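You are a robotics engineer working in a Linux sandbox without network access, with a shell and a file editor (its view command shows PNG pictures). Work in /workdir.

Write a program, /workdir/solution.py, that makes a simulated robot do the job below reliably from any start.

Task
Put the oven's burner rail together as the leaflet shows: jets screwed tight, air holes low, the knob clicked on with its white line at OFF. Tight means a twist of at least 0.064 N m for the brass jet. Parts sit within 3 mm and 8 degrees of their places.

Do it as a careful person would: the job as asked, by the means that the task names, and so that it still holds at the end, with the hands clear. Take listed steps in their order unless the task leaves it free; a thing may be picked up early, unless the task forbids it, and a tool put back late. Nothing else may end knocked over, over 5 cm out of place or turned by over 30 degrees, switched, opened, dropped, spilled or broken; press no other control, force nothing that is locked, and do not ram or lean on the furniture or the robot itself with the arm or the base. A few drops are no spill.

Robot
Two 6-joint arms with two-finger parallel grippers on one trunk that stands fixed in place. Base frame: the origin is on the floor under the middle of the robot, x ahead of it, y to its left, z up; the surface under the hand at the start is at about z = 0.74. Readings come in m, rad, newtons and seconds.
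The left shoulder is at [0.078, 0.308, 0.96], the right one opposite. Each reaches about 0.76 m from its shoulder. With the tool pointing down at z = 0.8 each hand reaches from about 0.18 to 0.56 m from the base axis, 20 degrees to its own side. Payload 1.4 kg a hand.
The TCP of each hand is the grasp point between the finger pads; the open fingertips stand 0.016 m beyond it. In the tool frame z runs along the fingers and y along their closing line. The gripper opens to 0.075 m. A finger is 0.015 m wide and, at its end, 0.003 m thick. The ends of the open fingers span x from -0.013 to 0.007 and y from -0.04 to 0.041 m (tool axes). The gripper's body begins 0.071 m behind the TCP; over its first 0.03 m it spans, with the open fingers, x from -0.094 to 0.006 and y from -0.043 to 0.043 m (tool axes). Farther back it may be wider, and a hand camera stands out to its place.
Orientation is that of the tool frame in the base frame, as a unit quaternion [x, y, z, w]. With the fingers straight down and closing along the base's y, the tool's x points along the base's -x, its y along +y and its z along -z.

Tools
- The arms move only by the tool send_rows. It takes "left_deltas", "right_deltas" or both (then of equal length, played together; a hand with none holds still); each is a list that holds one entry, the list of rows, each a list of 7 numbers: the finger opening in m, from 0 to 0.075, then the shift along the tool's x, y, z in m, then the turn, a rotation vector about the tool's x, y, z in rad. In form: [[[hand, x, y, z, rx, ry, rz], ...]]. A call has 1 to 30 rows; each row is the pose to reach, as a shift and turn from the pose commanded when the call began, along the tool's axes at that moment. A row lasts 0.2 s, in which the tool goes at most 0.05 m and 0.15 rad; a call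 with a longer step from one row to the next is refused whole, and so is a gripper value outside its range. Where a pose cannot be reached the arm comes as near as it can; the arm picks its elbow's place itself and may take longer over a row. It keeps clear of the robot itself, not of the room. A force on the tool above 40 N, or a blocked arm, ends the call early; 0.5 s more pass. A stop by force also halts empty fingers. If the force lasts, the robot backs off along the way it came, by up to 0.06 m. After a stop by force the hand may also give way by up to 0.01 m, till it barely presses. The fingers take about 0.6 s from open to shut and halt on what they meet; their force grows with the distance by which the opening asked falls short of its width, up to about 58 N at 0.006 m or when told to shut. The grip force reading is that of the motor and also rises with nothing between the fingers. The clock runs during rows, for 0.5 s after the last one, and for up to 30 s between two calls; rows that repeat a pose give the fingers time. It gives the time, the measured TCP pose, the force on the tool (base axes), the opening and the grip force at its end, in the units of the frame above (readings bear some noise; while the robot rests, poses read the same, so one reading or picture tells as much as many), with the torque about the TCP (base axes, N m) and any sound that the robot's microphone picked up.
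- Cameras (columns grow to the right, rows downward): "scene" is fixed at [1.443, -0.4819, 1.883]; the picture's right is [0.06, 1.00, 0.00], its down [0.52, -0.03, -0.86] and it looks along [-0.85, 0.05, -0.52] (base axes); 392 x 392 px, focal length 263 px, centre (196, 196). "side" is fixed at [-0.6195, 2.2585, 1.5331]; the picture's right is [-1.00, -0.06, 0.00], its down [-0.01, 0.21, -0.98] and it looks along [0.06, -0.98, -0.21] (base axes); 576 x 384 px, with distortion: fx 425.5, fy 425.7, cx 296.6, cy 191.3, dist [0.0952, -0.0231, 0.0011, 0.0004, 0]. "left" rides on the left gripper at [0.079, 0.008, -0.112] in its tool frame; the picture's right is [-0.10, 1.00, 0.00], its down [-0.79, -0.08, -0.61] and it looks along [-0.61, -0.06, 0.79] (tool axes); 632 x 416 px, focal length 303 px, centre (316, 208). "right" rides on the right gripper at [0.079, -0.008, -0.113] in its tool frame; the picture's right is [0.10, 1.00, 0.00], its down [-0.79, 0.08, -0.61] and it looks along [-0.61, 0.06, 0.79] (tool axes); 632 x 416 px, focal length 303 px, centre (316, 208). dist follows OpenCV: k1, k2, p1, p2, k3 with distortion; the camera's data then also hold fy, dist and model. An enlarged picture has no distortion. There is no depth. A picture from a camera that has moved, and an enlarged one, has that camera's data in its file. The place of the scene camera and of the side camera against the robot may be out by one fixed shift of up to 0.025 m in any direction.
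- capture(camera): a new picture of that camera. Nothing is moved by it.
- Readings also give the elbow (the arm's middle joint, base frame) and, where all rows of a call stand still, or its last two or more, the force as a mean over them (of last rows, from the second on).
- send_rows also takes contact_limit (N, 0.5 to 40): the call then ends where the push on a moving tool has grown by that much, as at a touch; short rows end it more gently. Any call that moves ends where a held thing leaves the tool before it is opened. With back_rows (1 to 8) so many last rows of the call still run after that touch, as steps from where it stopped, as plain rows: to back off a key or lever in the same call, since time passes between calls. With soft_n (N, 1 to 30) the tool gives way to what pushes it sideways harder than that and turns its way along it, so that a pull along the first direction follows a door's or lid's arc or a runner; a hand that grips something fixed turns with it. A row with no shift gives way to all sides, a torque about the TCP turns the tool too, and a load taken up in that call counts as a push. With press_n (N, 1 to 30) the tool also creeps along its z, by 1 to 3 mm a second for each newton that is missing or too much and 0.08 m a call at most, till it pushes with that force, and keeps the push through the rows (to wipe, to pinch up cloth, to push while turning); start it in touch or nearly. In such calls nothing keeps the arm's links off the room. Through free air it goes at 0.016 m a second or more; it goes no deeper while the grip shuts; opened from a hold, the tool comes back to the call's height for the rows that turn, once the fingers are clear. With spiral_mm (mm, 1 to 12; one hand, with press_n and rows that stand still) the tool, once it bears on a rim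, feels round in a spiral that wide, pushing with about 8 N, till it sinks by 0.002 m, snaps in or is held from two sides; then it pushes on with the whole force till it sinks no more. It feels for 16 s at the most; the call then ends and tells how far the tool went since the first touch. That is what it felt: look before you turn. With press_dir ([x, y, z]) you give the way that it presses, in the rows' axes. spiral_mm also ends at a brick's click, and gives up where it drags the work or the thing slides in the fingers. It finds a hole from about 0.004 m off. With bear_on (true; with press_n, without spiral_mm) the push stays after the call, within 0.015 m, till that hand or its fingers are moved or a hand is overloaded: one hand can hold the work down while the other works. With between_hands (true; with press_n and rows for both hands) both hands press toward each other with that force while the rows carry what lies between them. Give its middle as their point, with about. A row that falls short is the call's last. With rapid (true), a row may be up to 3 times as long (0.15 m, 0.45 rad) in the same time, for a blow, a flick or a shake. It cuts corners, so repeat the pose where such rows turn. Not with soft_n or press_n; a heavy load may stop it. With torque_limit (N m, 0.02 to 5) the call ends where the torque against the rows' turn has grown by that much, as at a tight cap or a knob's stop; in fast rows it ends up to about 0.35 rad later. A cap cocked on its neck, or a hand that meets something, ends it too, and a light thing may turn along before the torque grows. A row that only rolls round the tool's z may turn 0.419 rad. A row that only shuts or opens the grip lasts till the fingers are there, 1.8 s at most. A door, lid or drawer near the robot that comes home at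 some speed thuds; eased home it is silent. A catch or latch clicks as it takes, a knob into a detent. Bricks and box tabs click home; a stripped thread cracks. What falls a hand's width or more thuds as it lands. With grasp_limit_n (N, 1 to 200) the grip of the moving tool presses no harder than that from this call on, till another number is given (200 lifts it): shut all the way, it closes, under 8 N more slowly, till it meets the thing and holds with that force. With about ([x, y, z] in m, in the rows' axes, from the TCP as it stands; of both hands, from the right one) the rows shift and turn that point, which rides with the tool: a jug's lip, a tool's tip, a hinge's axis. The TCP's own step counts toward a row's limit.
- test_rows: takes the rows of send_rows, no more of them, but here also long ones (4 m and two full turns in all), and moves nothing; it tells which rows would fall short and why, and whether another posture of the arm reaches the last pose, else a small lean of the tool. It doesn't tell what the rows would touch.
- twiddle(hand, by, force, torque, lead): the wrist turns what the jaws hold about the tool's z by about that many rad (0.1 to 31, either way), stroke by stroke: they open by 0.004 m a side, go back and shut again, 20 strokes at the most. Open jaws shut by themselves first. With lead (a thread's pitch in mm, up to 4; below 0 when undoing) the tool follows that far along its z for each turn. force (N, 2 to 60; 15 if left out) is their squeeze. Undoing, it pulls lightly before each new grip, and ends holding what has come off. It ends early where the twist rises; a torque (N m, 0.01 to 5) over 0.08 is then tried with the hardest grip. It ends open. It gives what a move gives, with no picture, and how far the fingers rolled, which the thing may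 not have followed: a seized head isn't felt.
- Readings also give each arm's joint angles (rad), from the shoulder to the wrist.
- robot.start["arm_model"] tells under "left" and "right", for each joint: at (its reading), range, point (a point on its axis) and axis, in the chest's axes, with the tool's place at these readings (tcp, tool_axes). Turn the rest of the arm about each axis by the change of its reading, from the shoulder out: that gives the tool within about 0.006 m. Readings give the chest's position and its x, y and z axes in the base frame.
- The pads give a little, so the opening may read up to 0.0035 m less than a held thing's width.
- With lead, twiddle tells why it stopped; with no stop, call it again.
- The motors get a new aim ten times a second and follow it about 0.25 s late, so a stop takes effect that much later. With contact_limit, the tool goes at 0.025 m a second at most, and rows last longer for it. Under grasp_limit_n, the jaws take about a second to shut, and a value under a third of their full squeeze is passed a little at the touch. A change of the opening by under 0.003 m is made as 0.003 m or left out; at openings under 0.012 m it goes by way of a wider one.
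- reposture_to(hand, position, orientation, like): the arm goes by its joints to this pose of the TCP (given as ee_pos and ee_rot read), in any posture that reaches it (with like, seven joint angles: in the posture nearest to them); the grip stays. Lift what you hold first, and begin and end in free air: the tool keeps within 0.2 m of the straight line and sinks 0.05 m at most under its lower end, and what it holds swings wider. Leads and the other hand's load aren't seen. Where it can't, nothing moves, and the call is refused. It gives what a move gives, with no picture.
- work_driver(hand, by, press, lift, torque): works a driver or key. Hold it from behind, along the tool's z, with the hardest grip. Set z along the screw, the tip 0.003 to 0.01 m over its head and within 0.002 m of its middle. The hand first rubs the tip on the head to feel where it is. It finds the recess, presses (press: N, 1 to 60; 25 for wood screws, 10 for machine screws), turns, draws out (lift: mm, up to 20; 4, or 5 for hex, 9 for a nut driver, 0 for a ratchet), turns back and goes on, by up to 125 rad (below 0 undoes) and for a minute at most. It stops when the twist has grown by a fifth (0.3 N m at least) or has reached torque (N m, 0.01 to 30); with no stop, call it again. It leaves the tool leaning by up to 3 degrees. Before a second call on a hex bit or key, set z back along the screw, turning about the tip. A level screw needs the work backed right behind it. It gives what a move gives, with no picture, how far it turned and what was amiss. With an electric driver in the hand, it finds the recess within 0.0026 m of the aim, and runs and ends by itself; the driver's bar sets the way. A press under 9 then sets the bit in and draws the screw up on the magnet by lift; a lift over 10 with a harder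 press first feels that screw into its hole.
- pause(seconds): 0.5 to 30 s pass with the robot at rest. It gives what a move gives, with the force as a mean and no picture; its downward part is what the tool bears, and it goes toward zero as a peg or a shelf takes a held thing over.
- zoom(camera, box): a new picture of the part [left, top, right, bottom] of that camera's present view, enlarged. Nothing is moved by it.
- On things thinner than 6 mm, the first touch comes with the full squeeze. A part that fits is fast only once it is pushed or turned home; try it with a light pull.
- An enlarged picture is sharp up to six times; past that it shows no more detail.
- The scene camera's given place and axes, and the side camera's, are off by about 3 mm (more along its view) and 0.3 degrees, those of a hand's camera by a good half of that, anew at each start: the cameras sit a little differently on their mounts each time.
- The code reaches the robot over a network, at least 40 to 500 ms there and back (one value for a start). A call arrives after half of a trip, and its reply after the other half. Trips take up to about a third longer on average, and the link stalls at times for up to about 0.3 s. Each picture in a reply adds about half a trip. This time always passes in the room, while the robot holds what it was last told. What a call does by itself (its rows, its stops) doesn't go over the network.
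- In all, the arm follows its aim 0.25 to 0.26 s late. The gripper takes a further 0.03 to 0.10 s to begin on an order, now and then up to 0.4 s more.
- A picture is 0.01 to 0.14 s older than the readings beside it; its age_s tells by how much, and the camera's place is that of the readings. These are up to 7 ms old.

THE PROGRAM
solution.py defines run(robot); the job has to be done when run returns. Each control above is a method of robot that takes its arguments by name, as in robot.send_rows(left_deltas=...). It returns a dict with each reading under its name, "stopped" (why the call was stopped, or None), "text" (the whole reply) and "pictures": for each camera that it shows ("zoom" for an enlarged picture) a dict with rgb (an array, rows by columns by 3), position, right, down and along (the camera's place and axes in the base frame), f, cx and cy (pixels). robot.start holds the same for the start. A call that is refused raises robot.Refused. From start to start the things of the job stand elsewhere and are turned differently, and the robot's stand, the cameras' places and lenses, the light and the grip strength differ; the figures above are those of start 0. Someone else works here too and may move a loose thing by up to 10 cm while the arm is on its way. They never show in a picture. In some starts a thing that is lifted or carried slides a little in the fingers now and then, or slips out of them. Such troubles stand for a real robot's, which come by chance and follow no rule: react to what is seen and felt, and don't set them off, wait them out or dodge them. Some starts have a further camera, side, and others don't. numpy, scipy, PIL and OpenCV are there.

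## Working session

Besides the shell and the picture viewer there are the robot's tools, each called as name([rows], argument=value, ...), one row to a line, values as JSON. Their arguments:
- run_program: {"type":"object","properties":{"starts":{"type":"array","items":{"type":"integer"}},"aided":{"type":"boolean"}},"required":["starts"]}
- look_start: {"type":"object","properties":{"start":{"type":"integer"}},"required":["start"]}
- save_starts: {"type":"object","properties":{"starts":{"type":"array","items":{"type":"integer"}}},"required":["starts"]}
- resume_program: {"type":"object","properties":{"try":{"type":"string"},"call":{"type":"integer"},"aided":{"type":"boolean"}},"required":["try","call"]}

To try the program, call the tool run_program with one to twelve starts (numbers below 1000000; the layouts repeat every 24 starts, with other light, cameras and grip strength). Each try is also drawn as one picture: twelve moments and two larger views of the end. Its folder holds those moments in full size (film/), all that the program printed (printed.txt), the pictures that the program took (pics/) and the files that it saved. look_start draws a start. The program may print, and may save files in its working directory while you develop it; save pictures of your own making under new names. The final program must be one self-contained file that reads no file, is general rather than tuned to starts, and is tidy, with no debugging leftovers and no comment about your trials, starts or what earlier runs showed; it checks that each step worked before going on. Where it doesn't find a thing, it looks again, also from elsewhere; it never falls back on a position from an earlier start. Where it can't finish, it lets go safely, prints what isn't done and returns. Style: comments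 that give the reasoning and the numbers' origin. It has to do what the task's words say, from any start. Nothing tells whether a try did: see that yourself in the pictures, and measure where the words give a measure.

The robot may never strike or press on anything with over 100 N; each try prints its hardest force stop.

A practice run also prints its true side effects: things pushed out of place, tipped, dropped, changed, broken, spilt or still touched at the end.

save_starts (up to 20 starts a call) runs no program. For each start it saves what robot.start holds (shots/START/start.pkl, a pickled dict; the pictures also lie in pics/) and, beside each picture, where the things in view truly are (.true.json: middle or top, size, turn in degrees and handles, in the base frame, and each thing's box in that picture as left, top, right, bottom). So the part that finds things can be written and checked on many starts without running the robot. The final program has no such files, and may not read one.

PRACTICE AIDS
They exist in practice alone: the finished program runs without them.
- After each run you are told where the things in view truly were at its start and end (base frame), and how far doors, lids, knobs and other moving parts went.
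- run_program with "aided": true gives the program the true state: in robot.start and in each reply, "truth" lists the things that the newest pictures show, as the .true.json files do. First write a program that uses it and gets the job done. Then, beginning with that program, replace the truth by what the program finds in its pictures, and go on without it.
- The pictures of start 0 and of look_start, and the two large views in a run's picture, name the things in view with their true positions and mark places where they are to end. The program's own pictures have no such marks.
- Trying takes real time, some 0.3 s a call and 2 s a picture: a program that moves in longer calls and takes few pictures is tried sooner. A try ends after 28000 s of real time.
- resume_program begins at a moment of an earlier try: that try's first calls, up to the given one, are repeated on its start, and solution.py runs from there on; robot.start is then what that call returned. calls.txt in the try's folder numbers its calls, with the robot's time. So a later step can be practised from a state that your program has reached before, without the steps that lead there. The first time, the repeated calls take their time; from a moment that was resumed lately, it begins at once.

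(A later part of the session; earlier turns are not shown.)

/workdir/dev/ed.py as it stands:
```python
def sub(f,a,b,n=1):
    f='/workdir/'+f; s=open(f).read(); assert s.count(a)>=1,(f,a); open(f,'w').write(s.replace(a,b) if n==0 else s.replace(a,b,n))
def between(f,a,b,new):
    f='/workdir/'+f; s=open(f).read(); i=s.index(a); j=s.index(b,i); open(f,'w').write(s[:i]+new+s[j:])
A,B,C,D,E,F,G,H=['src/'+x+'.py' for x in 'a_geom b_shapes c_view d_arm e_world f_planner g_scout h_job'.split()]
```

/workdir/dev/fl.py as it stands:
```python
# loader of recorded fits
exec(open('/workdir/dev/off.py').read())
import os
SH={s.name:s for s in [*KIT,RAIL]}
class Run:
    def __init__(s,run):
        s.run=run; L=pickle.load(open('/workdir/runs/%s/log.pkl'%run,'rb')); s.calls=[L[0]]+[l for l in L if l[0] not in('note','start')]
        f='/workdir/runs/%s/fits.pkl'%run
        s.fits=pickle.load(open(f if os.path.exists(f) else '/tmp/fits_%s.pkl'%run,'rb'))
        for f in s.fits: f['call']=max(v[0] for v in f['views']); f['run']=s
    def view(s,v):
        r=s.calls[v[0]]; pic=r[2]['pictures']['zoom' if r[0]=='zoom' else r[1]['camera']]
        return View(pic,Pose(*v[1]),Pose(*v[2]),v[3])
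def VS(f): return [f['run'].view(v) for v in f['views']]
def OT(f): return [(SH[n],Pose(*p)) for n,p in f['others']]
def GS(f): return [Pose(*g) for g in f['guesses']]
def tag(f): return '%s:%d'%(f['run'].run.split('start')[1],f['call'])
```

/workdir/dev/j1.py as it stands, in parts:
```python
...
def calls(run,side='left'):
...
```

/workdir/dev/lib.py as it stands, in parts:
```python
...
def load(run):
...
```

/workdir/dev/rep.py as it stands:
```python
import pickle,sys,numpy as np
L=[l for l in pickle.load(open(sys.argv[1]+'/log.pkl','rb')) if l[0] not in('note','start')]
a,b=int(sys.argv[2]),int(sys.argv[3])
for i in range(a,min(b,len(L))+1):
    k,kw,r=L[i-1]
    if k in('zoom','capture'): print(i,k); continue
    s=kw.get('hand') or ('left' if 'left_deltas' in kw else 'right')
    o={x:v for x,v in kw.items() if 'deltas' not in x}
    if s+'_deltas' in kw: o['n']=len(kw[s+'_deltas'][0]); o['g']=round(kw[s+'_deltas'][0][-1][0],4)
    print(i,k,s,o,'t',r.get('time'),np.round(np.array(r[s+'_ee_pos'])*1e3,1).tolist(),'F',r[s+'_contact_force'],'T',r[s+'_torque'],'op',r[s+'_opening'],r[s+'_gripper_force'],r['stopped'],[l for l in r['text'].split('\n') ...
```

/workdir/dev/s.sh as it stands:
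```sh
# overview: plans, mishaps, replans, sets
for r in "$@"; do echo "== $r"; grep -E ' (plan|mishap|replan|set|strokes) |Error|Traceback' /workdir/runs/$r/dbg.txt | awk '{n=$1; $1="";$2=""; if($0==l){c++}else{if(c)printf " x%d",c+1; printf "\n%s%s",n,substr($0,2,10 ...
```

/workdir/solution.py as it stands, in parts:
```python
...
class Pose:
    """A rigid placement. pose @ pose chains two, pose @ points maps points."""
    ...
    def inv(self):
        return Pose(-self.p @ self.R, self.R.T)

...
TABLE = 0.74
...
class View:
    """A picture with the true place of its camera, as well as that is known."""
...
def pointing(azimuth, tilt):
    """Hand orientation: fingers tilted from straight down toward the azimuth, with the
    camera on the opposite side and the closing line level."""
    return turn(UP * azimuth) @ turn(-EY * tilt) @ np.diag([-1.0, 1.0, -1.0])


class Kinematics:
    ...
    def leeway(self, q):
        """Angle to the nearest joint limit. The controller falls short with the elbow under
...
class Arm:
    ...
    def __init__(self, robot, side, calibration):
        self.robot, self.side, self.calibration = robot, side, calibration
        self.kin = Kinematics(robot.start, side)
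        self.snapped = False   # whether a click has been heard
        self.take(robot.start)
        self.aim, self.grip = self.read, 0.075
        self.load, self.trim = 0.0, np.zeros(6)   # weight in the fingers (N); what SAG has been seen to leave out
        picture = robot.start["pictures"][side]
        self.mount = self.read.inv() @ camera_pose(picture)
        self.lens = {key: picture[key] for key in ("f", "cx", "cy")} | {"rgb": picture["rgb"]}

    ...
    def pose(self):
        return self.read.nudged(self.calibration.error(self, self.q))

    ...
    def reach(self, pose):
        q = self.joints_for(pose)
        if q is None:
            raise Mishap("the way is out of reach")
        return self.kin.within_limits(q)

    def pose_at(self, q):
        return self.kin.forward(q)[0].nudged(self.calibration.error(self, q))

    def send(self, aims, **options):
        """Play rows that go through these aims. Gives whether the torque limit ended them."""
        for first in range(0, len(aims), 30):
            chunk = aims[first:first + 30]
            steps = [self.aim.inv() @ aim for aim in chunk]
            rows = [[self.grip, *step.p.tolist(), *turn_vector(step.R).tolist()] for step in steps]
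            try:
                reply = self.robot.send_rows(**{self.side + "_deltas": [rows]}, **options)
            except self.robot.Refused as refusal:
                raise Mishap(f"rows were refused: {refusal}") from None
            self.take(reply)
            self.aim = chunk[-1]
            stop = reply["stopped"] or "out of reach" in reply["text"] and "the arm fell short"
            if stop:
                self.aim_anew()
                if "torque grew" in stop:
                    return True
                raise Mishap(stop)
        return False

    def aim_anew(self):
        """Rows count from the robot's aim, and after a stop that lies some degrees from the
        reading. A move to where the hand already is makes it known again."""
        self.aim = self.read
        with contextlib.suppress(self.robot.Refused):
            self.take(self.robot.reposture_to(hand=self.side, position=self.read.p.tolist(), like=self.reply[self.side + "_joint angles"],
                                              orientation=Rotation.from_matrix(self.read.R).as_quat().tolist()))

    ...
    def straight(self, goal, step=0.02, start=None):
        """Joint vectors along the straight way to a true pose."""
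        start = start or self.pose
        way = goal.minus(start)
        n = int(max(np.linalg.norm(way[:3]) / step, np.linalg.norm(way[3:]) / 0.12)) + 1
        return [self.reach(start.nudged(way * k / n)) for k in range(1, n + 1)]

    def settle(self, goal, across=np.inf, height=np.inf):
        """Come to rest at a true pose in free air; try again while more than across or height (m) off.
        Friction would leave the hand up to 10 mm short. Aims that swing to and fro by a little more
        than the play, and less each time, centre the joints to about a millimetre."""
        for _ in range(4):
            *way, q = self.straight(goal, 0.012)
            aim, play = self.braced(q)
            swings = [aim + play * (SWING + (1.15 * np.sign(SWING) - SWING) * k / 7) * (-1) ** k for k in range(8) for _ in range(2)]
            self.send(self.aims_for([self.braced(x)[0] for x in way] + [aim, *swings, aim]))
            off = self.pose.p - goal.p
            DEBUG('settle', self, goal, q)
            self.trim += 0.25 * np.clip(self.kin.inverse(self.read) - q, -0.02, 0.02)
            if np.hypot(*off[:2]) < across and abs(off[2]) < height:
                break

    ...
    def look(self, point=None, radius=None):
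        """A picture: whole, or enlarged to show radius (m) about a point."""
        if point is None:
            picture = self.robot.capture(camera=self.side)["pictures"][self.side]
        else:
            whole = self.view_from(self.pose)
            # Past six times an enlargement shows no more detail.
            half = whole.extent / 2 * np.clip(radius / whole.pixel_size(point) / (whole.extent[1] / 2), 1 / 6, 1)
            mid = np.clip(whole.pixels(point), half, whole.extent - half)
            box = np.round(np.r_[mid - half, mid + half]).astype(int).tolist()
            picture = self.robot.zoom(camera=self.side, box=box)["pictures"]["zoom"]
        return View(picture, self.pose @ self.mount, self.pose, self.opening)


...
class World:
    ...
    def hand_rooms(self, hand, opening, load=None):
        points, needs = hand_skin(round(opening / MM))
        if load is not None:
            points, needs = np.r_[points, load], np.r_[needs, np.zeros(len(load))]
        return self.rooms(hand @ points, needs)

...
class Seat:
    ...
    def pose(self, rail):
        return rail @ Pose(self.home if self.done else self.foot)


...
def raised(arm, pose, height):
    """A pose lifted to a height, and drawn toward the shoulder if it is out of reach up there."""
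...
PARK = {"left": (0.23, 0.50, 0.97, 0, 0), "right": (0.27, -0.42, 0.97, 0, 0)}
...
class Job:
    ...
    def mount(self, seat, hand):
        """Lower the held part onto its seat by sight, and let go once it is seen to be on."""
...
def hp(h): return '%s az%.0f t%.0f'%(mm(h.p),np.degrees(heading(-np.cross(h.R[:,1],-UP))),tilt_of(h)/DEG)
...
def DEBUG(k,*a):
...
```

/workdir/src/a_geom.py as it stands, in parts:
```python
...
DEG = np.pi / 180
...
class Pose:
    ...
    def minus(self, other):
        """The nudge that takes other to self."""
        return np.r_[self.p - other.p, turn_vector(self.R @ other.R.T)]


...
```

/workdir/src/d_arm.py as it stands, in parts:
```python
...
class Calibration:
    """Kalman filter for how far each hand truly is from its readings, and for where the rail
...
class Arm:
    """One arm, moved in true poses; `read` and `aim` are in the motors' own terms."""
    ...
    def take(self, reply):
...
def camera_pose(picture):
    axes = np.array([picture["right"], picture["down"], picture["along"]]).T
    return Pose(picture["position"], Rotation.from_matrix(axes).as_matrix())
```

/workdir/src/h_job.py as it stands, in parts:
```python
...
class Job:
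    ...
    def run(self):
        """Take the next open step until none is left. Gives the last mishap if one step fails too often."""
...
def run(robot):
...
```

View /tmp/a.png

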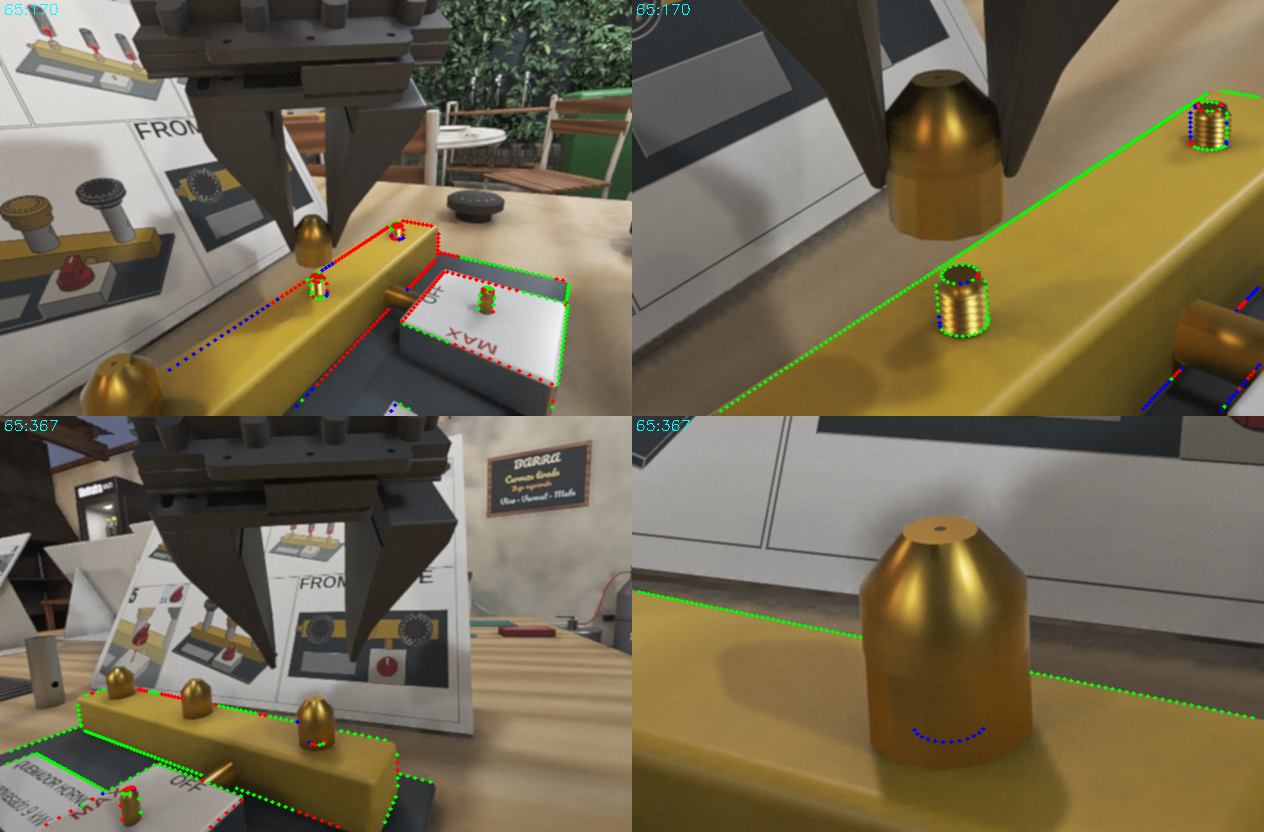

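```bash
cd /workdir; export OMP_NUM_THREADS=1; cat > /tmp/x.py <<'EOF'
exec(open('/workdir/dev/fl.py').read())
for run in('031_start65','031_start55','031_start50'):
    R=Run(run); R.start=R.calls[0][2]; cal=Calibration(); A={s:Arm(R,s,cal) for s in('left','right')}; out=[]
    for k,c in enumerate(R.calls):
        if 'left_ee_pos' in c[2]:
            for a in A.values(): a.take(c[2])
        elif c[0] in('capture','zoom'):
            a=A[c[1]['camera']]; pic=c[2]['pictures']['zoom' if c[0]=='zoom' else a.side]
            e=camera_pose(pic).minus(a.read@a.mount); out.append((k,np.linalg.norm(e[:3])*1e3,np.linalg.norm(e[3:])/DEG))
            if k==169 and run.endswith('65'): print(c[2].keys(),pic.keys(),pic.get('age_s'),c[2]['text'])
    out=np.array(out); print(run,len(out),np.round(np.percentile(out[:,1:],[50,90,99,100],axis=0).T*100)); print([(int(k),round(a,1),round(b,2)) for k,a,b in out if a>0.4 or b>0.15])
EOF
python3 /tmp/x.py; python3 dev/rep.py runs/031_start65 166 171 | cut -c1-200
```

```text
dict_keys(['stopped', 'text', 'taken', 'truth', 'pictures']) dict_keys(['position', 'right', 'down', 'along', 'f', 'cx', 'cy', 'age_s', 'rgb']) 0.13 taken
031_start65 127 [[ 79. 163. 423. 489.]
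 [ 19.  35.  83.  90.]]
[(3, np.float64(0.8), np.float64(0.12)), (4, np.float64(0.8), np.float64(0.11)), (5, np.float64(0.8), np.float64(0.11)), (6, np.float64(0.8), np.float64(0.1)), (7, np.float64(0.8), np.float64(0.1)), (8, np.float64(0.9), np.float64(0.09)), (9, np.float64(0.9), np.float64(0.09)), (10, np.float64(1.0), np.float64(0.08)), (12, np.float64(0.9), np.float64(0.2)), (13, np.float64(1.0), np.float64(0.2)), (18, np.float64(0.3), np.float64(0.15)), (21, np.float64(0.7), np.float64(0.16)), (22, np.float64(0.7), np.float64(0.16)), (24, np.float64(1.0), np.float64(0.16)), (26, np.float64(0.6), np.float64(0.14)), (28, np.float64(0.7), np.float64(0.09)), (31, np.float64(0.7), np.float64(0.1)), (33, np.float64(0.5), np.float64(0.06)), (39, np.float64(0.5), np.float64(0.08)), (40, np.float64(0.5), np.float64(0.08)), (42, np.float64(0.6), np.float64(0.08)), (43, np.float64(0.6), np.float64(0.08)), (47, np.float64(0.6), np.float64(0.18)), (48, np.float64(0.6), np.float64(0.18)), (51, np.float64(0.5), np.float64(0.17)), (52, np.float64(0.5), np.float64(0.17)), (54, np.float64(1.6), np.float64(0.35)), (55, np.float64(1.6), np.float64(0.37)), (57, np.float64(0.7), np.float64(0.19)), (58, np.float64(0.8), np.float64(0.22)), (60, np.float64(1.3), np.float64(0.12)), (61, np.float64(1.4), np.float64(0.09)), (63, np.float64(0.6), np.float64(0.15)), (64, np.float64(0.6), np.float64(0.15)), (67, np.float64(4.9), np.float64(0.89)), (68, np.float64(4.9), np.float64(0.9)), (70, np.float64(1.1), np.float64(0.25)), (71, np.float64(1.1), np.float64(0.24)), (73, np.float64(1.0), np.float64(0.26)), (74, np.float64(1.0), np.float64(0.28)), (96, np.float64(1.3), np.float64(0.35)), (97, np.float64(1.4), np.float64(0.38)), (99, np.float64(1.2), np.float64(0.21)), (100, np.float64(1.2), np.float64(0.21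)), (102, np.float64(0.7), np.float64(0.22)), (103, np.float64(0.7), np.float64(0.25)), (141, np.float64(0.7), np.float64(0.19)), (142, np.float64(0.7), np.float64(0.21)), (144, np.float64(0.6), np.float64(0.23)), (146, np.float64(0.5), np.float64(0.13)), (152, np.float64(0.7), np.float64(0.25)), (156, np.float64(0.9), np.float64(0.13)), (166, np.float64(1.0), np.float64(0.23)), (167, np.float64(1.2), np.float64(0.24)), (169, np.float64(2.0), np.float64(0.28)), (170, np.float64(2.3), np.float64(0.32)), (173, np.float64(0.7), np.float64(0.18)), (174, np.float64(0.7), np.float64(0.18)), (177, np.float64(0.7), np.float64(0.29)), (178, np.float64(0.7), np.float64(0.3)), (180, np.float64(1.8), np.float64(0.34)), (181, np.float64(1.9), np.float64(0.36)), (183, np.float64(1.1), np.float64(0.17)), (184, np.float64(1.2), np.float64(0.21)), (186, np.float64(1.1), np.float64(0.36)), (187, np.float64(1.4), np.float64(0.45)), (242, np.float64(0.5), np.float64(0.12)), (243, np.float64(0.5), np.float64(0.13)), (245, np.float64(0.6), np.float64(0.21)), (247, np.float64(0.3), np.float64(0.18)), (255, np.float64(0.2), np.float64(0.23)), (256, np.float64(0.3), np.float64(0.23)), (258, np.float64(1.1), np.float64(0.2)), (260, np.float64(0.7), np.float64(0.17)), (267, np.float64(0.5), np.float64(0.22)), (271, np.float64(0.6), np.float64(0.2)), (274, np.float64(0.8), np.float64(0.18)), (276, np.float64(0.9), np.float64(0.14)), (282, np.float64(1.5), np.float64(0.51)), (283, np.float64(1.6), np.float64(0.52)), (285, np.float64(1.0), np.float64(0.22)), (286, np.float64(1.0), np.float64(0.22)), (290, np.float64(1.0), np.float64(0.14)), (291, np.float64(1.0), np.float64(0.14)), (297, np.float64(2.2), np.float64(0.15)), (298, np.float64(2.2), np.float64(0.15)), (301, np.float64(0.8), np.float64(0.19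)), (302, np.float64(0.8), np.float64(0.19)), (304, np.float64(1.9), np.float64(0.23)), (305, np.float64(1.9), np.float64(0.22)), (307, np.float64(0.9), np.float64(0.21)), (308, np.float64(0.9), np.float64(0.2)), (310, np.float64(1.4), np.float64(0.32)), (311, np.float64(1.5), np.float64(0.38)), (366, np.float64(0.5), np.float64(0.23)), (367, np.float64(0.6), np.float64(0.25)), (369, np.float64(0.4), np.float64(0.18)), (377, np.float64(1.0), np.float64(0.25)), (378, np.float64(1.0), np.float64(0.25)), (380, np.float64(0.9), np.float64(0.18)), (381, np.float64(0.9), np.float64(0.18)), (386, np.float64(0.9), np.float64(0.2)), (387, np.float64(0.9), np.float64(0.2)), (390, np.float64(0.7), np.float64(0.27)), (391, np.float64(0.8), np.float64(0.28)), (393, np.float64(1.0), np.float64(0.16)), (395, np.float64(1.5), np.float64(0.27)), (402, np.float64(0.8), np.float64(0.18)), (403, np.float64(0.8), np.float64(0.18)), (405, np.float64(0.8), np.float64(0.22)), (406, np.float64(0.8), np.float64(0.22)), (412, np.float64(0.5), np.float64(0.14)), (413, np.float64(0.5), np.float64(0.14)), (416, np.float64(0.6), np.float64(0.34)), (417, np.float64(0.6), np.float64(0.35)), (419, np.float64(2.0), np.float64(0.64)), (422, np.float64(0.5), np.float64(0.18)), (425, np.float64(0.5), np.float64(0.07)), (428, np.float64(0.6), np.float64(0.12)), (437, np.float64(0.5), np.float64(0.08))]
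031_start55 313 [[ 51. 113. 224. 307.]
 [ 12.  36.  54.  75.]]
[(3, np.float64(0.5), np.float64(0.14)), (4, np.float64(0.5), np.float64(0.14)), (5, np.float64(0.5), np.float64(0.13)), (6, np.float64(0.5), np.float64(0.13)), (7, np.float64(0.5), np.float64(0.13)), (8, np.float64(0.5), np.float64(0.13)), (9, np.float64(0.5), np.float64(0.12)), (10, np.float64(0.5), np.float64(0.12)), (11, np.float64(0.6), np.float64(0.12)), (12, np.float64(0.7), np.float64(0.12)), (14, np.float64(0.5), np.float64(0.16)), (16, np.float64(0.7), np.float64(0.16)), (17, np.float64(0.7), np.float64(0.16)), (19, np.float64(0.5), np.float64(0.06)), (22, np.float64(0.8), np.float64(0.03)), (24, np.float64(0.7), np.float64(0.07)), (26, np.float64(0.4), np.float64(0.1)), (28, np.float64(0.6), np.float64(0.1)), (31, np.float64(0.9), np.float64(0.23)), (33, np.float64(0.8), np.float64(0.09)), (43, np.float64(0.7), np.float64(0.15)), (53, np.float64(0.5), np.float64(0.11)), (54, np.float64(0.5), np.float64(0.11)), (65, np.float64(0.5), np.float64(0.15)), (66, np.float64(0.6), np.float64(0.14)), (68, np.float64(0.6), np.float64(0.24)), (69, np.float64(0.5), np.float64(0.24)), (71, np.float64(2.1), np.float64(0.6)), (72, np.float64(2.3), np.float64(0.75)), (153, np.float64(1.4), np.float64(0.12)), (154, np.float64(1.5), np.float64(0.12)), (156, np.float64(1.3), np.float64(0.21)), (158, np.float64(0.8), np.float64(0.17)), (168, np.float64(0.7), np.float64(0.1)), (178, np.float64(0.7), np.float64(0.13)), (179, np.float64(0.7), np.float64(0.13)), (182, np.float64(0.5), np.float64(0.06)), (186, np.float64(3.1), np.float64(0.09)), (187, np.float64(3.1), np.float64(0.08)), (195, np.float64(0.8), np.float64(0.15)), (196, np.float64(0.8), np.float64(0.15)), (198, np.float64(1.1), np.float64(0.17)), (199, np.float64(1.1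), np.float64(0.18)), (204, np.float64(1.4), np.float64(0.21)), (205, np.float64(1.4), np.float64(0.22)), (267, np.float64(0.6), np.float64(0.12)), (268, np.float64(0.7), np.float64(0.11)), (270, np.float64(0.4), np.float64(0.31)), (278, np.float64(0.4), np.float64(0.12)), (282, np.float64(1.2), np.float64(0.1)), (285, np.float64(0.8), np.float64(0.11)), (287, np.float64(1.1), np.float64(0.14)), (293, np.float64(0.4), np.float64(0.22)), (297, np.float64(0.5), np.float64(0.09)), (299, np.float64(0.5), np.float64(0.01)), (301, np.float64(0.4), np.float64(0.11)), (307, np.float64(0.5), np.float64(0.11)), (308, np.float64(0.6), np.float64(0.12)), (310, np.float64(0.6), np.float64(0.13)), (311, np.float64(0.6), np.float64(0.15)), (314, np.float64(0.6), np.float64(0.08)), (315, np.float64(0.7), np.float64(0.09)), (321, np.float64(1.8), np.float64(0.11)), (322, np.float64(1.9), np.float64(0.11)), (325, np.float64(1.0), np.float64(0.26)), (326, np.float64(1.0), np.float64(0.26)), (328, np.float64(0.9), np.float64(0.52)), (329, np.float64(0.9), np.float64(0.54)), (331, np.float64(0.6), np.float64(0.08)), (332, np.float64(0.5), np.float64(0.07)), (338, np.float64(0.9), np.float64(0.4)), (339, np.float64(0.9), np.float64(0.4)), (341, np.float64(0.4), np.float64(0.22)), (342, np.float64(0.4), np.float64(0.21)), (348, np.float64(0.5), np.float64(0.26)), (349, np.float64(0.4), np.float64(0.25)), (351, np.float64(0.9), np.float64(0.32)), (352, np.float64(0.9), np.float64(0.31)), (354, np.float64(0.5), np.float64(0.15)), (355, np.float64(0.5), np.float64(0.16)), (358, np.float64(0.6), np.float64(0.23)), (359, np.float64(0.5), np.float64(0.22)), (361, np.float64(0.9), np.float64(0.35)), (362, np.float64(0.9), np.float64(0.34)), (368, np.float64(0.9), np.float64(0.08)), (369, np.float64(1.0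), np.float64(0.08)), (371, np.float64(0.7), np.float64(0.2)), (372, np.float64(0.7), np.float64(0.19)), (374, np.float64(0.7), np.float64(0.06)), (375, np.float64(0.7), np.float64(0.06)), (378, np.float64(0.7), np.float64(0.41)), (379, np.float64(0.7), np.float64(0.41)), (381, np.float64(0.6), np.float64(0.11)), (382, np.float64(0.5), np.float64(0.11)), (384, np.float64(1.0), np.float64(0.1)), (385, np.float64(0.9), np.float64(0.09)), (450, np.float64(0.5), np.float64(0.05)), (451, np.float64(0.6), np.float64(0.07)), (455, np.float64(0.5), np.float64(0.09)), (461, np.float64(0.9), np.float64(0.03)), (462, np.float64(0.9), np.float64(0.04)), (464, np.float64(0.8), np.float64(0.06)), (465, np.float64(0.7), np.float64(0.05)), (468, np.float64(0.8), np.float64(0.05)), (469, np.float64(0.9), np.float64(0.05)), (472, np.float64(2.2), np.float64(0.12)), (473, np.float64(2.2), np.float64(0.14)), (475, np.float64(0.4), np.float64(0.23)), (479, np.float64(0.5), np.float64(0.06)), (488, np.float64(0.5), np.float64(0.07)), (489, np.float64(0.5), np.float64(0.08)), (493, np.float64(0.7), np.float64(0.07)), (495, np.float64(0.4), np.float64(0.18)), (497, np.float64(0.6), np.float64(0.07)), (505, np.float64(1.0), np.float64(0.11)), (506, np.float64(1.0), np.float64(0.11)), (508, np.float64(0.8), np.float64(0.09)), (509, np.float64(0.8), np.float64(0.08)), (513, np.float64(0.8), np.float64(0.08)), (514, np.float64(0.8), np.float64(0.08)), (517, np.float64(1.1), np.float64(0.16)), (518, np.float64(1.1), np.float64(0.15)), (520, np.float64(0.5), np.float64(0.11)), (522, np.float64(0.5), np.float64(0.12)), (524, np.float64(0.7), np.float64(0.13)), (530, np.float64(0.8), np.float64(0.08)), (531, np.float64(0.8), np.float64(0.08)), (533, np.float64(0.4), np.float64(0.09)), (534, np.float64(0.5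), np.float64(0.09)), (537, np.float64(1.0), np.float64(0.06)), (538, np.float64(1.0), np.float64(0.07)), (541, np.float64(0.6), np.float64(0.04)), (542, np.float64(0.6), np.float64(0.03)), (544, np.float64(1.4), np.float64(0.4)), (552, np.float64(0.8), np.float64(0.29)), (554, np.float64(0.5), np.float64(0.16)), (556, np.float64(0.5), np.float64(0.13)), (557, np.float64(0.5), np.float64(0.14)), (558, np.float64(0.5), np.float64(0.15)), (560, np.float64(1.3), np.float64(0.47)), (562, np.float64(0.4), np.float64(0.11)), (570, np.float64(0.6), np.float64(0.09)), (576, np.float64(1.0), np.float64(0.4)), (582, np.float64(0.5), np.float64(0.06)), (584, np.float64(1.2), np.float64(0.38)), (586, np.float64(0.3), np.float64(0.18)), (592, np.float64(1.2), np.float64(0.48)), (597, np.float64(0.5), np.float64(0.1)), (598, np.float64(0.5), np.float64(0.11)), (600, np.float64(0.8), np.float64(0.34)), (602, np.float64(0.7), np.float64(0.05)), (606, np.float64(0.5), np.float64(0.16)), (608, np.float64(1.3), np.float64(0.45)), (612, np.float64(0.5), np.float64(0.04)), (613, np.float64(0.6), np.float64(0.04)), (614, np.float64(0.6), np.float64(0.04)), (616, np.float64(1.4), np.float64(0.5)), (618, np.float64(0.6), np.float64(0.09)), (624, np.float64(0.5), np.float64(0.03)), (629, np.float64(0.3), np.float64(0.15)), (630, np.float64(0.2), np.float64(0.16)), (632, np.float64(1.4), np.float64(0.46)), (640, np.float64(1.1), np.float64(0.53)), (644, np.float64(0.4), np.float64(0.15)), (645, np.float64(0.3), np.float64(0.16)), (646, np.float64(0.3), np.float64(0.18)), (648, np.float64(1.0), np.float64(0.36)), (650, np.float64(0.5), np.float64(0.06)), (654, np.float64(0.5), np.float64(0.16)), (656, np.float64(0.5), np.float64(0.2)), (664, np.float64(0.9), np.float64(0.45)), (666, np.float64(0.5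), np.float64(0.13)), (668, np.float64(0.4), np.float64(0.08)), (669, np.float64(0.5), np.float64(0.09)), (670, np.float64(0.5), np.float64(0.1)), (672, np.float64(1.2), np.float64(0.36)), (674, np.float64(0.7), np.float64(0.08)), (680, np.float64(1.0), np.float64(0.41)), (682, np.float64(0.4), np.float64(0.15)), (688, np.float64(1.2), np.float64(0.41)), (692, np.float64(0.5), np.float64(0.11)), (693, np.float64(0.5), np.float64(0.12)), (694, np.float64(0.5), np.float64(0.12)), (696, np.float64(1.1), np.float64(0.54)), (698, np.float64(0.6), np.float64(0.1)), (700, np.float64(0.4), np.float64(0.16)), (701, np.float64(0.5), np.float64(0.16)), (702, np.float64(0.5), np.float64(0.17)), (704, np.float64(1.4), np.float64(0.4)), (706, np.float64(0.4), np.float64(0.17)), (708, np.float64(0.4), np.float64(0.07)), (712, np.float64(1.6), np.float64(0.42)), (714, np.float64(0.5), np.float64(0.16)), (717, np.float64(0.1), np.float64(0.15)), (718, np.float64(0.1), np.float64(0.16)), (720, np.float64(0.9), np.float64(0.43)), (722, np.float64(0.5), np.float64(0.12)), (724, np.float64(0.6), np.float64(0.09)), (725, np.float64(0.7), np.float64(0.1)), (726, np.float64(0.8), np.float64(0.12)), (728, np.float64(1.1), np.float64(0.38)), (730, np.float64(0.6), np.float64(0.06)), (734, np.float64(0.5), np.float64(0.15)), (736, np.float64(0.8), np.float64(0.3)), (742, np.float64(0.5), np.float64(0.07)), (744, np.float64(1.0), np.float64(0.43)), (746, np.float64(0.4), np.float64(0.09)), (748, np.float64(0.3), np.float64(0.17)), (749, np.float64(0.2), np.float64(0.17)), (750, np.float64(0.2), np.float64(0.18)), (752, np.float64(1.1), np.float64(0.36)), (756, np.float64(0.6), np.float64(0.17)), (757, np.float64(0.7), np.float64(0.18)), (758, np.float64(0.7), np.float64(0.19)), (760, np.float64(1.4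), np.float64(0.41)), (764, np.float64(0.3), np.float64(0.19)), (765, np.float64(0.2), np.float64(0.2)), (766, np.float64(0.2), np.float64(0.22)), (768, np.float64(1.0), np.float64(0.4)), (770, np.float64(0.6), np.float64(0.07)), (772, np.float64(0.4), np.float64(0.13)), (776, np.float64(1.0), np.float64(0.47)), (778, np.float64(0.7), np.float64(0.14)), (784, np.float64(1.5), np.float64(0.55))]
031_start50 170 [[ 57.  79. 110. 120.]
 [ 16.  31.  39.  44.]]
[(3, np.float64(0.6), np.float64(0.14)), (4, np.float64(0.7), np.float64(0.15)), (5, np.float64(0.7), np.float64(0.16)), (6, np.float64(0.7), np.float64(0.16)), (8, np.float64(0.5), np.float64(0.14)), (10, np.float64(0.8), np.float64(0.08)), (11, np.float64(0.8), np.float64(0.09)), (12, np.float64(0.8), np.float64(0.09)), (13, np.float64(0.8), np.float64(0.09)), (14, np.float64(0.7), np.float64(0.09)), (27, np.float64(0.3), np.float64(0.16)), (29, np.float64(0.6), np.float64(0.13)), (32, np.float64(0.8), np.float64(0.32)), (34, np.float64(0.2), np.float64(0.19)), (40, np.float64(0.7), np.float64(0.2)), (44, np.float64(0.8), np.float64(0.28)), (46, np.float64(0.8), np.float64(0.22)), (48, np.float64(0.3), np.float64(0.24)), (54, np.float64(0.4), np.float64(0.16)), (55, np.float64(0.4), np.float64(0.16)), (57, np.float64(0.5), np.float64(0.12)), (58, np.float64(0.5), np.float64(0.12)), (61, np.float64(0.8), np.float64(0.06)), (62, np.float64(0.9), np.float64(0.07)), (65, np.float64(0.7), np.float64(0.11)), (66, np.float64(0.7), np.float64(0.11)), (68, np.float64(0.6), np.float64(0.17)), (69, np.float64(0.6), np.float64(0.17)), (71, np.float64(0.6), np.float64(0.23)), (72, np.float64(0.6), np.float64(0.23)), (74, np.float64(0.5), np.float64(0.36)), (75, np.float64(0.5), np.float64(0.36)), (116, np.float64(0.7), np.float64(0.17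)), (117, np.float64(0.7), np.float64(0.17)), (119, np.float64(0.5), np.float64(0.08)), (121, np.float64(0.8), np.float64(0.15)), (127, np.float64(0.7), np.float64(0.18)), (131, np.float64(1.2), np.float64(0.31)), (133, np.float64(0.5), np.float64(0.06)), (135, np.float64(0.6), np.float64(0.16)), (141, np.float64(0.4), np.float64(0.1)), (142, np.float64(0.4), np.float64(0.1)), (144, np.float64(0.7), np.float64(0.05)), (145, np.float64(0.7), np.float64(0.05)), (148, np.float64(1.1), np.float64(0.14)), (149, np.float64(1.2), np.float64(0.12)), (152, np.float64(0.5), np.float64(0.1)), (153, np.float64(0.5), np.float64(0.1)), (155, np.float64(0.4), np.float64(0.24)), (156, np.float64(0.4), np.float64(0.24)), (158, np.float64(0.6), np.float64(0.18)), (159, np.float64(0.5), np.float64(0.17)), (161, np.float64(0.8), np.float64(0.25)), (162, np.float64(0.8), np.float64(0.25)), (202, np.float64(0.7), np.float64(0.2)), (203, np.float64(0.7), np.float64(0.2)), (205, np.float64(0.5), np.float64(0.32)), (207, np.float64(0.6), np.float64(0.13)), (213, np.float64(0.9), np.float64(0.34)), (217, np.float64(1.1), np.float64(0.23)), (219, np.float64(0.7), np.float64(0.06)), (221, np.float64(0.5), np.float64(0.11)), (227, np.float64(0.6), np.float64(0.09)), (228, np.float64(0.6), np.float64(0.09)), (230, np.float64(0.4), np.float64(0.03)), (231, np.float64(0.4), np.float64(0.03)), (234, np.float64(0.6), np.float64(0.12)), (235, np.float64(0.6), np.float64(0.12)), (238, np.float64(0.6), np.float64(0.17)), (239, np.float64(0.7), np.float64(0.18)), (244, np.float64(0.7), np.float64(0.19)), (245, np.float64(0.8), np.float64(0.21)), (247, np.float64(0.8), np.float64(0.39)), (248, np.float64(0.8), np.float64(0.39)), (288, np.float64(0.5), np.float64(0.21)), (289, np.float64(0.5), np.float64(0.22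)), (291, np.float64(0.7), np.float64(0.08)), (293, np.float64(0.4), np.float64(0.09)), (299, np.float64(0.4), np.float64(0.13)), (300, np.float64(0.4), np.float64(0.13)), (302, np.float64(0.4), np.float64(0.12)), (303, np.float64(0.5), np.float64(0.11)), (306, np.float64(0.4), np.float64(0.1)), (307, np.float64(0.4), np.float64(0.1)), (310, np.float64(0.9), np.float64(0.28)), (311, np.float64(0.9), np.float64(0.29)), (313, np.float64(0.8), np.float64(0.2)), (315, np.float64(0.5), np.float64(0.33)), (319, np.float64(0.7), np.float64(0.44)), (322, np.float64(0.5), np.float64(0.06)), (325, np.float64(0.7), np.float64(0.39)), (327, np.float64(1.0), np.float64(0.3)), (333, np.float64(0.2), np.float64(0.16)), (334, np.float64(0.2), np.float64(0.16)), (336, np.float64(0.7), np.float64(0.05)), (337, np.float64(0.7), np.float64(0.05)), (340, np.float64(0.5), np.float64(0.16)), (341, np.float64(0.5), np.float64(0.16)), (344, np.float64(0.5), np.float64(0.16)), (345, np.float64(0.6), np.float64(0.16)), (349, np.float64(0.6), np.float64(0.2)), (351, np.float64(0.6), np.float64(0.15)), (357, np.float64(0.6), np.float64(0.18)), (358, np.float64(0.6), np.float64(0.18)), (360, np.float64(0.6), np.float64(0.05)), (361, np.float64(0.6), np.float64(0.06)), (366, np.float64(0.5), np.float64(0.13)), (367, np.float64(0.5), np.float64(0.14)), (370, np.float64(0.4), np.float64(0.07)), (371, np.float64(0.5), np.float64(0.07)), (374, np.float64(0.7), np.float64(0.34)), (376, np.float64(0.6), np.float64(0.33)), (382, np.float64(0.6), np.float64(0.21)), (383, np.float64(0.6), np.float64(0.2)), (385, np.float64(0.5), np.float64(0.03)), (386, np.float64(0.5), np.float64(0.03)), (389, np.float64(0.3), np.float64(0.17)), (390, np.float64(0.3), np.float64(0.17)), (393, np.float64(0.6), np.float64(0.19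)), (394, np.float64(0.7), np.float64(0.19)), (396, np.float64(0.8), np.float64(0.29)), (398, np.float64(0.5), np.float64(0.11)), (400, np.float64(0.6), np.float64(0.16)), (406, np.float64(0.2), np.float64(0.18)), (407, np.float64(0.2), np.float64(0.18)), (409, np.float64(0.3), np.float64(0.18)), (410, np.float64(0.4), np.float64(0.18)), (413, np.float64(0.6), np.float64(0.16)), (414, np.float64(0.6), np.float64(0.16)), (417, np.float64(0.6), np.float64(0.36)), (418, np.float64(0.7), np.float64(0.36)), (420, np.float64(0.6), np.float64(0.23)), (431, np.float64(0.4), np.float64(0.16)), (432, np.float64(0.4), np.float64(0.16)), (435, np.float64(0.5), np.float64(0.13)), (436, np.float64(0.5), np.float64(0.13)), (442, np.float64(0.7), np.float64(0.36)), (444, np.float64(0.7), np.float64(0.26)), (451, np.float64(0.6), np.float64(0.14)), (452, np.float64(0.6), np.float64(0.14)), (454, np.float64(0.3), np.float64(0.19)), (455, np.float64(0.3), np.float64(0.19)), (460, np.float64(0.4), np.float64(0.18)), (461, np.float64(0.4), np.float64(0.18)), (466, np.float64(0.7), np.float64(0.32)), (467, np.float64(0.7), np.float64(0.32)), (469, np.float64(0.5), np.float64(0.12)), (470, np.float64(0.6), np.float64(0.13)), (475, np.float64(0.5), np.float64(0.13)), (476, np.float64(0.5), np.float64(0.13))]
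166 capture
167 zoom
168 send_rows left {'n': 18, 'g': 0.0} t 427.4 [637.2, 173.6, 820.2] F [-5.1, 0.2, -1.6] T [-0.05, -0.02, -0.01] op 0.0167 34.9 None ["left joints allow a turn about the tool's z of: [1.396, -2.618]",
169 capture
170 zoom
171 send_rows left {'n': 18, 'g': 0.0} t 434.7 [635.7, 174.9, 818.4] F [0.5, 0.7, -0.2] T [0.01, 0.01, 0.02] op 0.0167 34.6 None ["left joints allow a turn about the tool's z of: [1.396, -2.618]", 'st
```

```bash
cd /workdir; export OMP_NUM_THREADS=1; python3 - <<'EOF'
exec(open('/workdir/dev/ed.py').read())
sub(D,'''        self.snapped = False   # whether a click has been heard
''','''        self.snapped = False   # whether a click has been heard
        self.still = True
''')
sub(D,'''            self.aim = chunk[-1]
''','''            self.aim, self.still = chunk[-1], False
''')
sub(D,'''    def aim_anew(self):''','''    def rest(self):
        """When a call returns, the soft arm is still creeping by a millimetre or more."""
        if not self.still:
            self.take(self.robot.pause(seconds=0.6))
            self.still = True

    def aim_anew(self):''')
sub(D,'''            off = self.pose.p - goal.p
            DEBUG''','''            self.rest()
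            off = self.pose.p - goal.p
            DEBUG''')
sub(D,'''        if point is None:
            picture = self.robot.capture''','''        self.rest()
        if point is None:
            picture = self.robot.capture''')
sub(D,'''        return View(picture, self.pose @ self.mount''','''        self.read = camera_pose(picture) @ self.mount.inv()
        return View(picture, self.pose @ self.mount''')
EOF
cat > dev/own.py <<'EOF'
# own(run,n): replay with the run's own sources; gives (G, job)
import pickle,sys
def own(run,n):
    G={'__name__':'m'}; exec(open('/workdir/runs/%s/solution.py'%run).read(),G)
    class End(BaseException): pass
    class Play:
        class Refused(Exception): pass
        def __init__(s):
            L=pickle.load(open('/workdir/runs/'+run+'/log.pkl','rb')); s.start=L[0][2]; s.old=[l for l in L if l[0] not in('note','start')][:n]; G['LOG'].append(L[0])
        def __getattr__(s,k):
            def g(**kw):
                if not s.old: raise End()
                l=s.old.pop(0); assert l[0]==k; G['LOG'].append(l); return l[2]
            return g
    job=G['Job'](Play()); G['MAXMISHAPS']=99
    try: job.run()
    except End: pass
    return G,job
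EOF
T=12 sh dev/s.sh 031_start62; cat > /tmp/x.py <<'EOF'
exec(open('/workdir/dev/own.py').read())
G,job=own('031_start62',53); globals().update({k:v for k,v in G.items() if k!='__name__'})
arm=job.arms[1]; print(hp(arm.pose),arm.q,arm.kin.leeway(arm.q))
*place,az,t=PARK['right']; goal=Pose(place,pointing(az,t)); start=arm.pose
print(job.world.hand_rooms(start,arm.grip)*1e3)
for height in np.arange(TABLE+0.11,TABLE+0.31,0.02):
    first,last=raised(arm,start,height),raised(arm,goal,height)
    try: up,down,qb=arm.straight(first,0.025),arm.straight(goal,0.025,last),arm.reach(last)
    except Mishap as m: print(height,m); continue
    across=list(np.linspace(up[-1],qb,20))
    r=np.array([job.world.hand_rooms(arm.pose_at(q),arm.grip)[:2] for q in across])*1e3
    print('%.2f'%height,hp(first),r[:,1].min(),r[:,1].argmin(),hp(arm.pose_at(across[r[:,1].argmin()])),min(job.world.hand_rooms(arm.pose_at(q),arm.grip).min() for q in up+down)*1e3)
C=job.world.clutter<0; top=np.where(C.any(2),C.shape[2]-np.argmax(C[:,:,::-1],2),0)
for i in range(75,10,-3): print('%3d'%i,''.join('.' if not h else str(min(h//3,9)) for h in top[i,::-2]))
EOF
python3 /tmp/x.py
```

```text
== 031_start62
58 plan L brje [306,41,760] az-90 t20 w18
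58 mishap no clear way for the hand
59 plan L brje [304,40,760] az-45 t20 w18
59 mishap no clear way for the hand
60 plan L brje [307,34,760] az-75 t-20 w18
60 mishap no clear way for the hand
61 plan L brje [303,39,760] az-0 t20 w18
61 mishap no clear way for the hand
62 plan L brje [308,42,760] az-120 t28 w18
62 mishap no clear way for the hand
63 plan L brje [306,45,760] az-90 t40 w18
63 mishap no clear way for the hand
[311.4, 33.9, 798.5] az-30 t-38 [0.6 1.1 1.2 1.1 0.9 1.1] 0.3945
[41.1 96.6 51.3 24.3]
0.85 [311.4, 33.9, 850.0] az-30 t-38 65.3475463816107 8 [374.0, -170.3, 912.4] az-18 t-18 40.3208543832167
0.87 [311.4, 33.9, 870.0] az-30 t-38 65.3475463816107 8 [372.0, -170.7, 923.0] az-18 t-18 65.08797954591847
0.89 [311.4, 33.9, 890.0] az-30 t-38 61.50527744024978 9 [369.4, -197.3, 937.8] az-16 t-15 64.12634202651898
0.91 [311.4, 33.9, 910.0] az-30 t-38 61.50527744024978 9 [368.2, -197.5, 947.6] az-16 t-15 63.54935959463368
0.93 [305.4, 25.9, 930.0] az-30 t-38 56.05822450026546 8 [361.7, -174.1, 953.7] az-18 t-18 63.16456823559177
0.95 [290.3, 5.9, 950.0] az-30 t-38 44.463690577914704 9 [345.2, -205.3, 961.4] az-16 t-15 62.88953344515377
0.97 [269.3, -22.0, 970.0] az-30 t-38 25.347546381610698 7 [321.1, -168.8, 967.8] az-20 t-21 62.683139600347964
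0.99 [311.4, 33.9, 990.0] az-30 t-38 75.3475463816107 8 [398.2, -166.1, 991.1] az-16 t-11 65.18377420101393
1.01 [311.4, 33.9, 1010.0] az-30 t-38 80.21587618666209 9 [411.4, -192.3, 1010.9] az-13 t-5 64.7457358703318
1.0300000000000002 the way is out of reach
1.0500000000000003 the way is out of reach
 75 ................925...444237445799999744300...................................
 72 ..................22..765.15774578997444441...................................
 69 ......................4330455678568754447552..................................
 66 ......................2111224957996555875552..................................
 63 99.......................1..2777777567757576..................................
 60 99....................111000.555555554444443..................................
 57 999....0111.00000.....1222112222222222222222..................................
 54 9999...01110..................................................................
 51 99999..0110012................................................................
 48 99999...012000................................................................
 45 999999.01100000...............................................................
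 42 9999999.00.0..................................................................
 39 9999999900.0..................................................................
 36 9999999999.0..................................................................
 33 9999999999.0..................................................................
 30 9999999999.0..................................................................
 27 999999999999..................................................................
 24 999999999999..................................................................
 21 99999999999999992110...000.......................029..........................
 18 ..............................................................................
 15 ..............................................................................
 12 ..............................................................................
```

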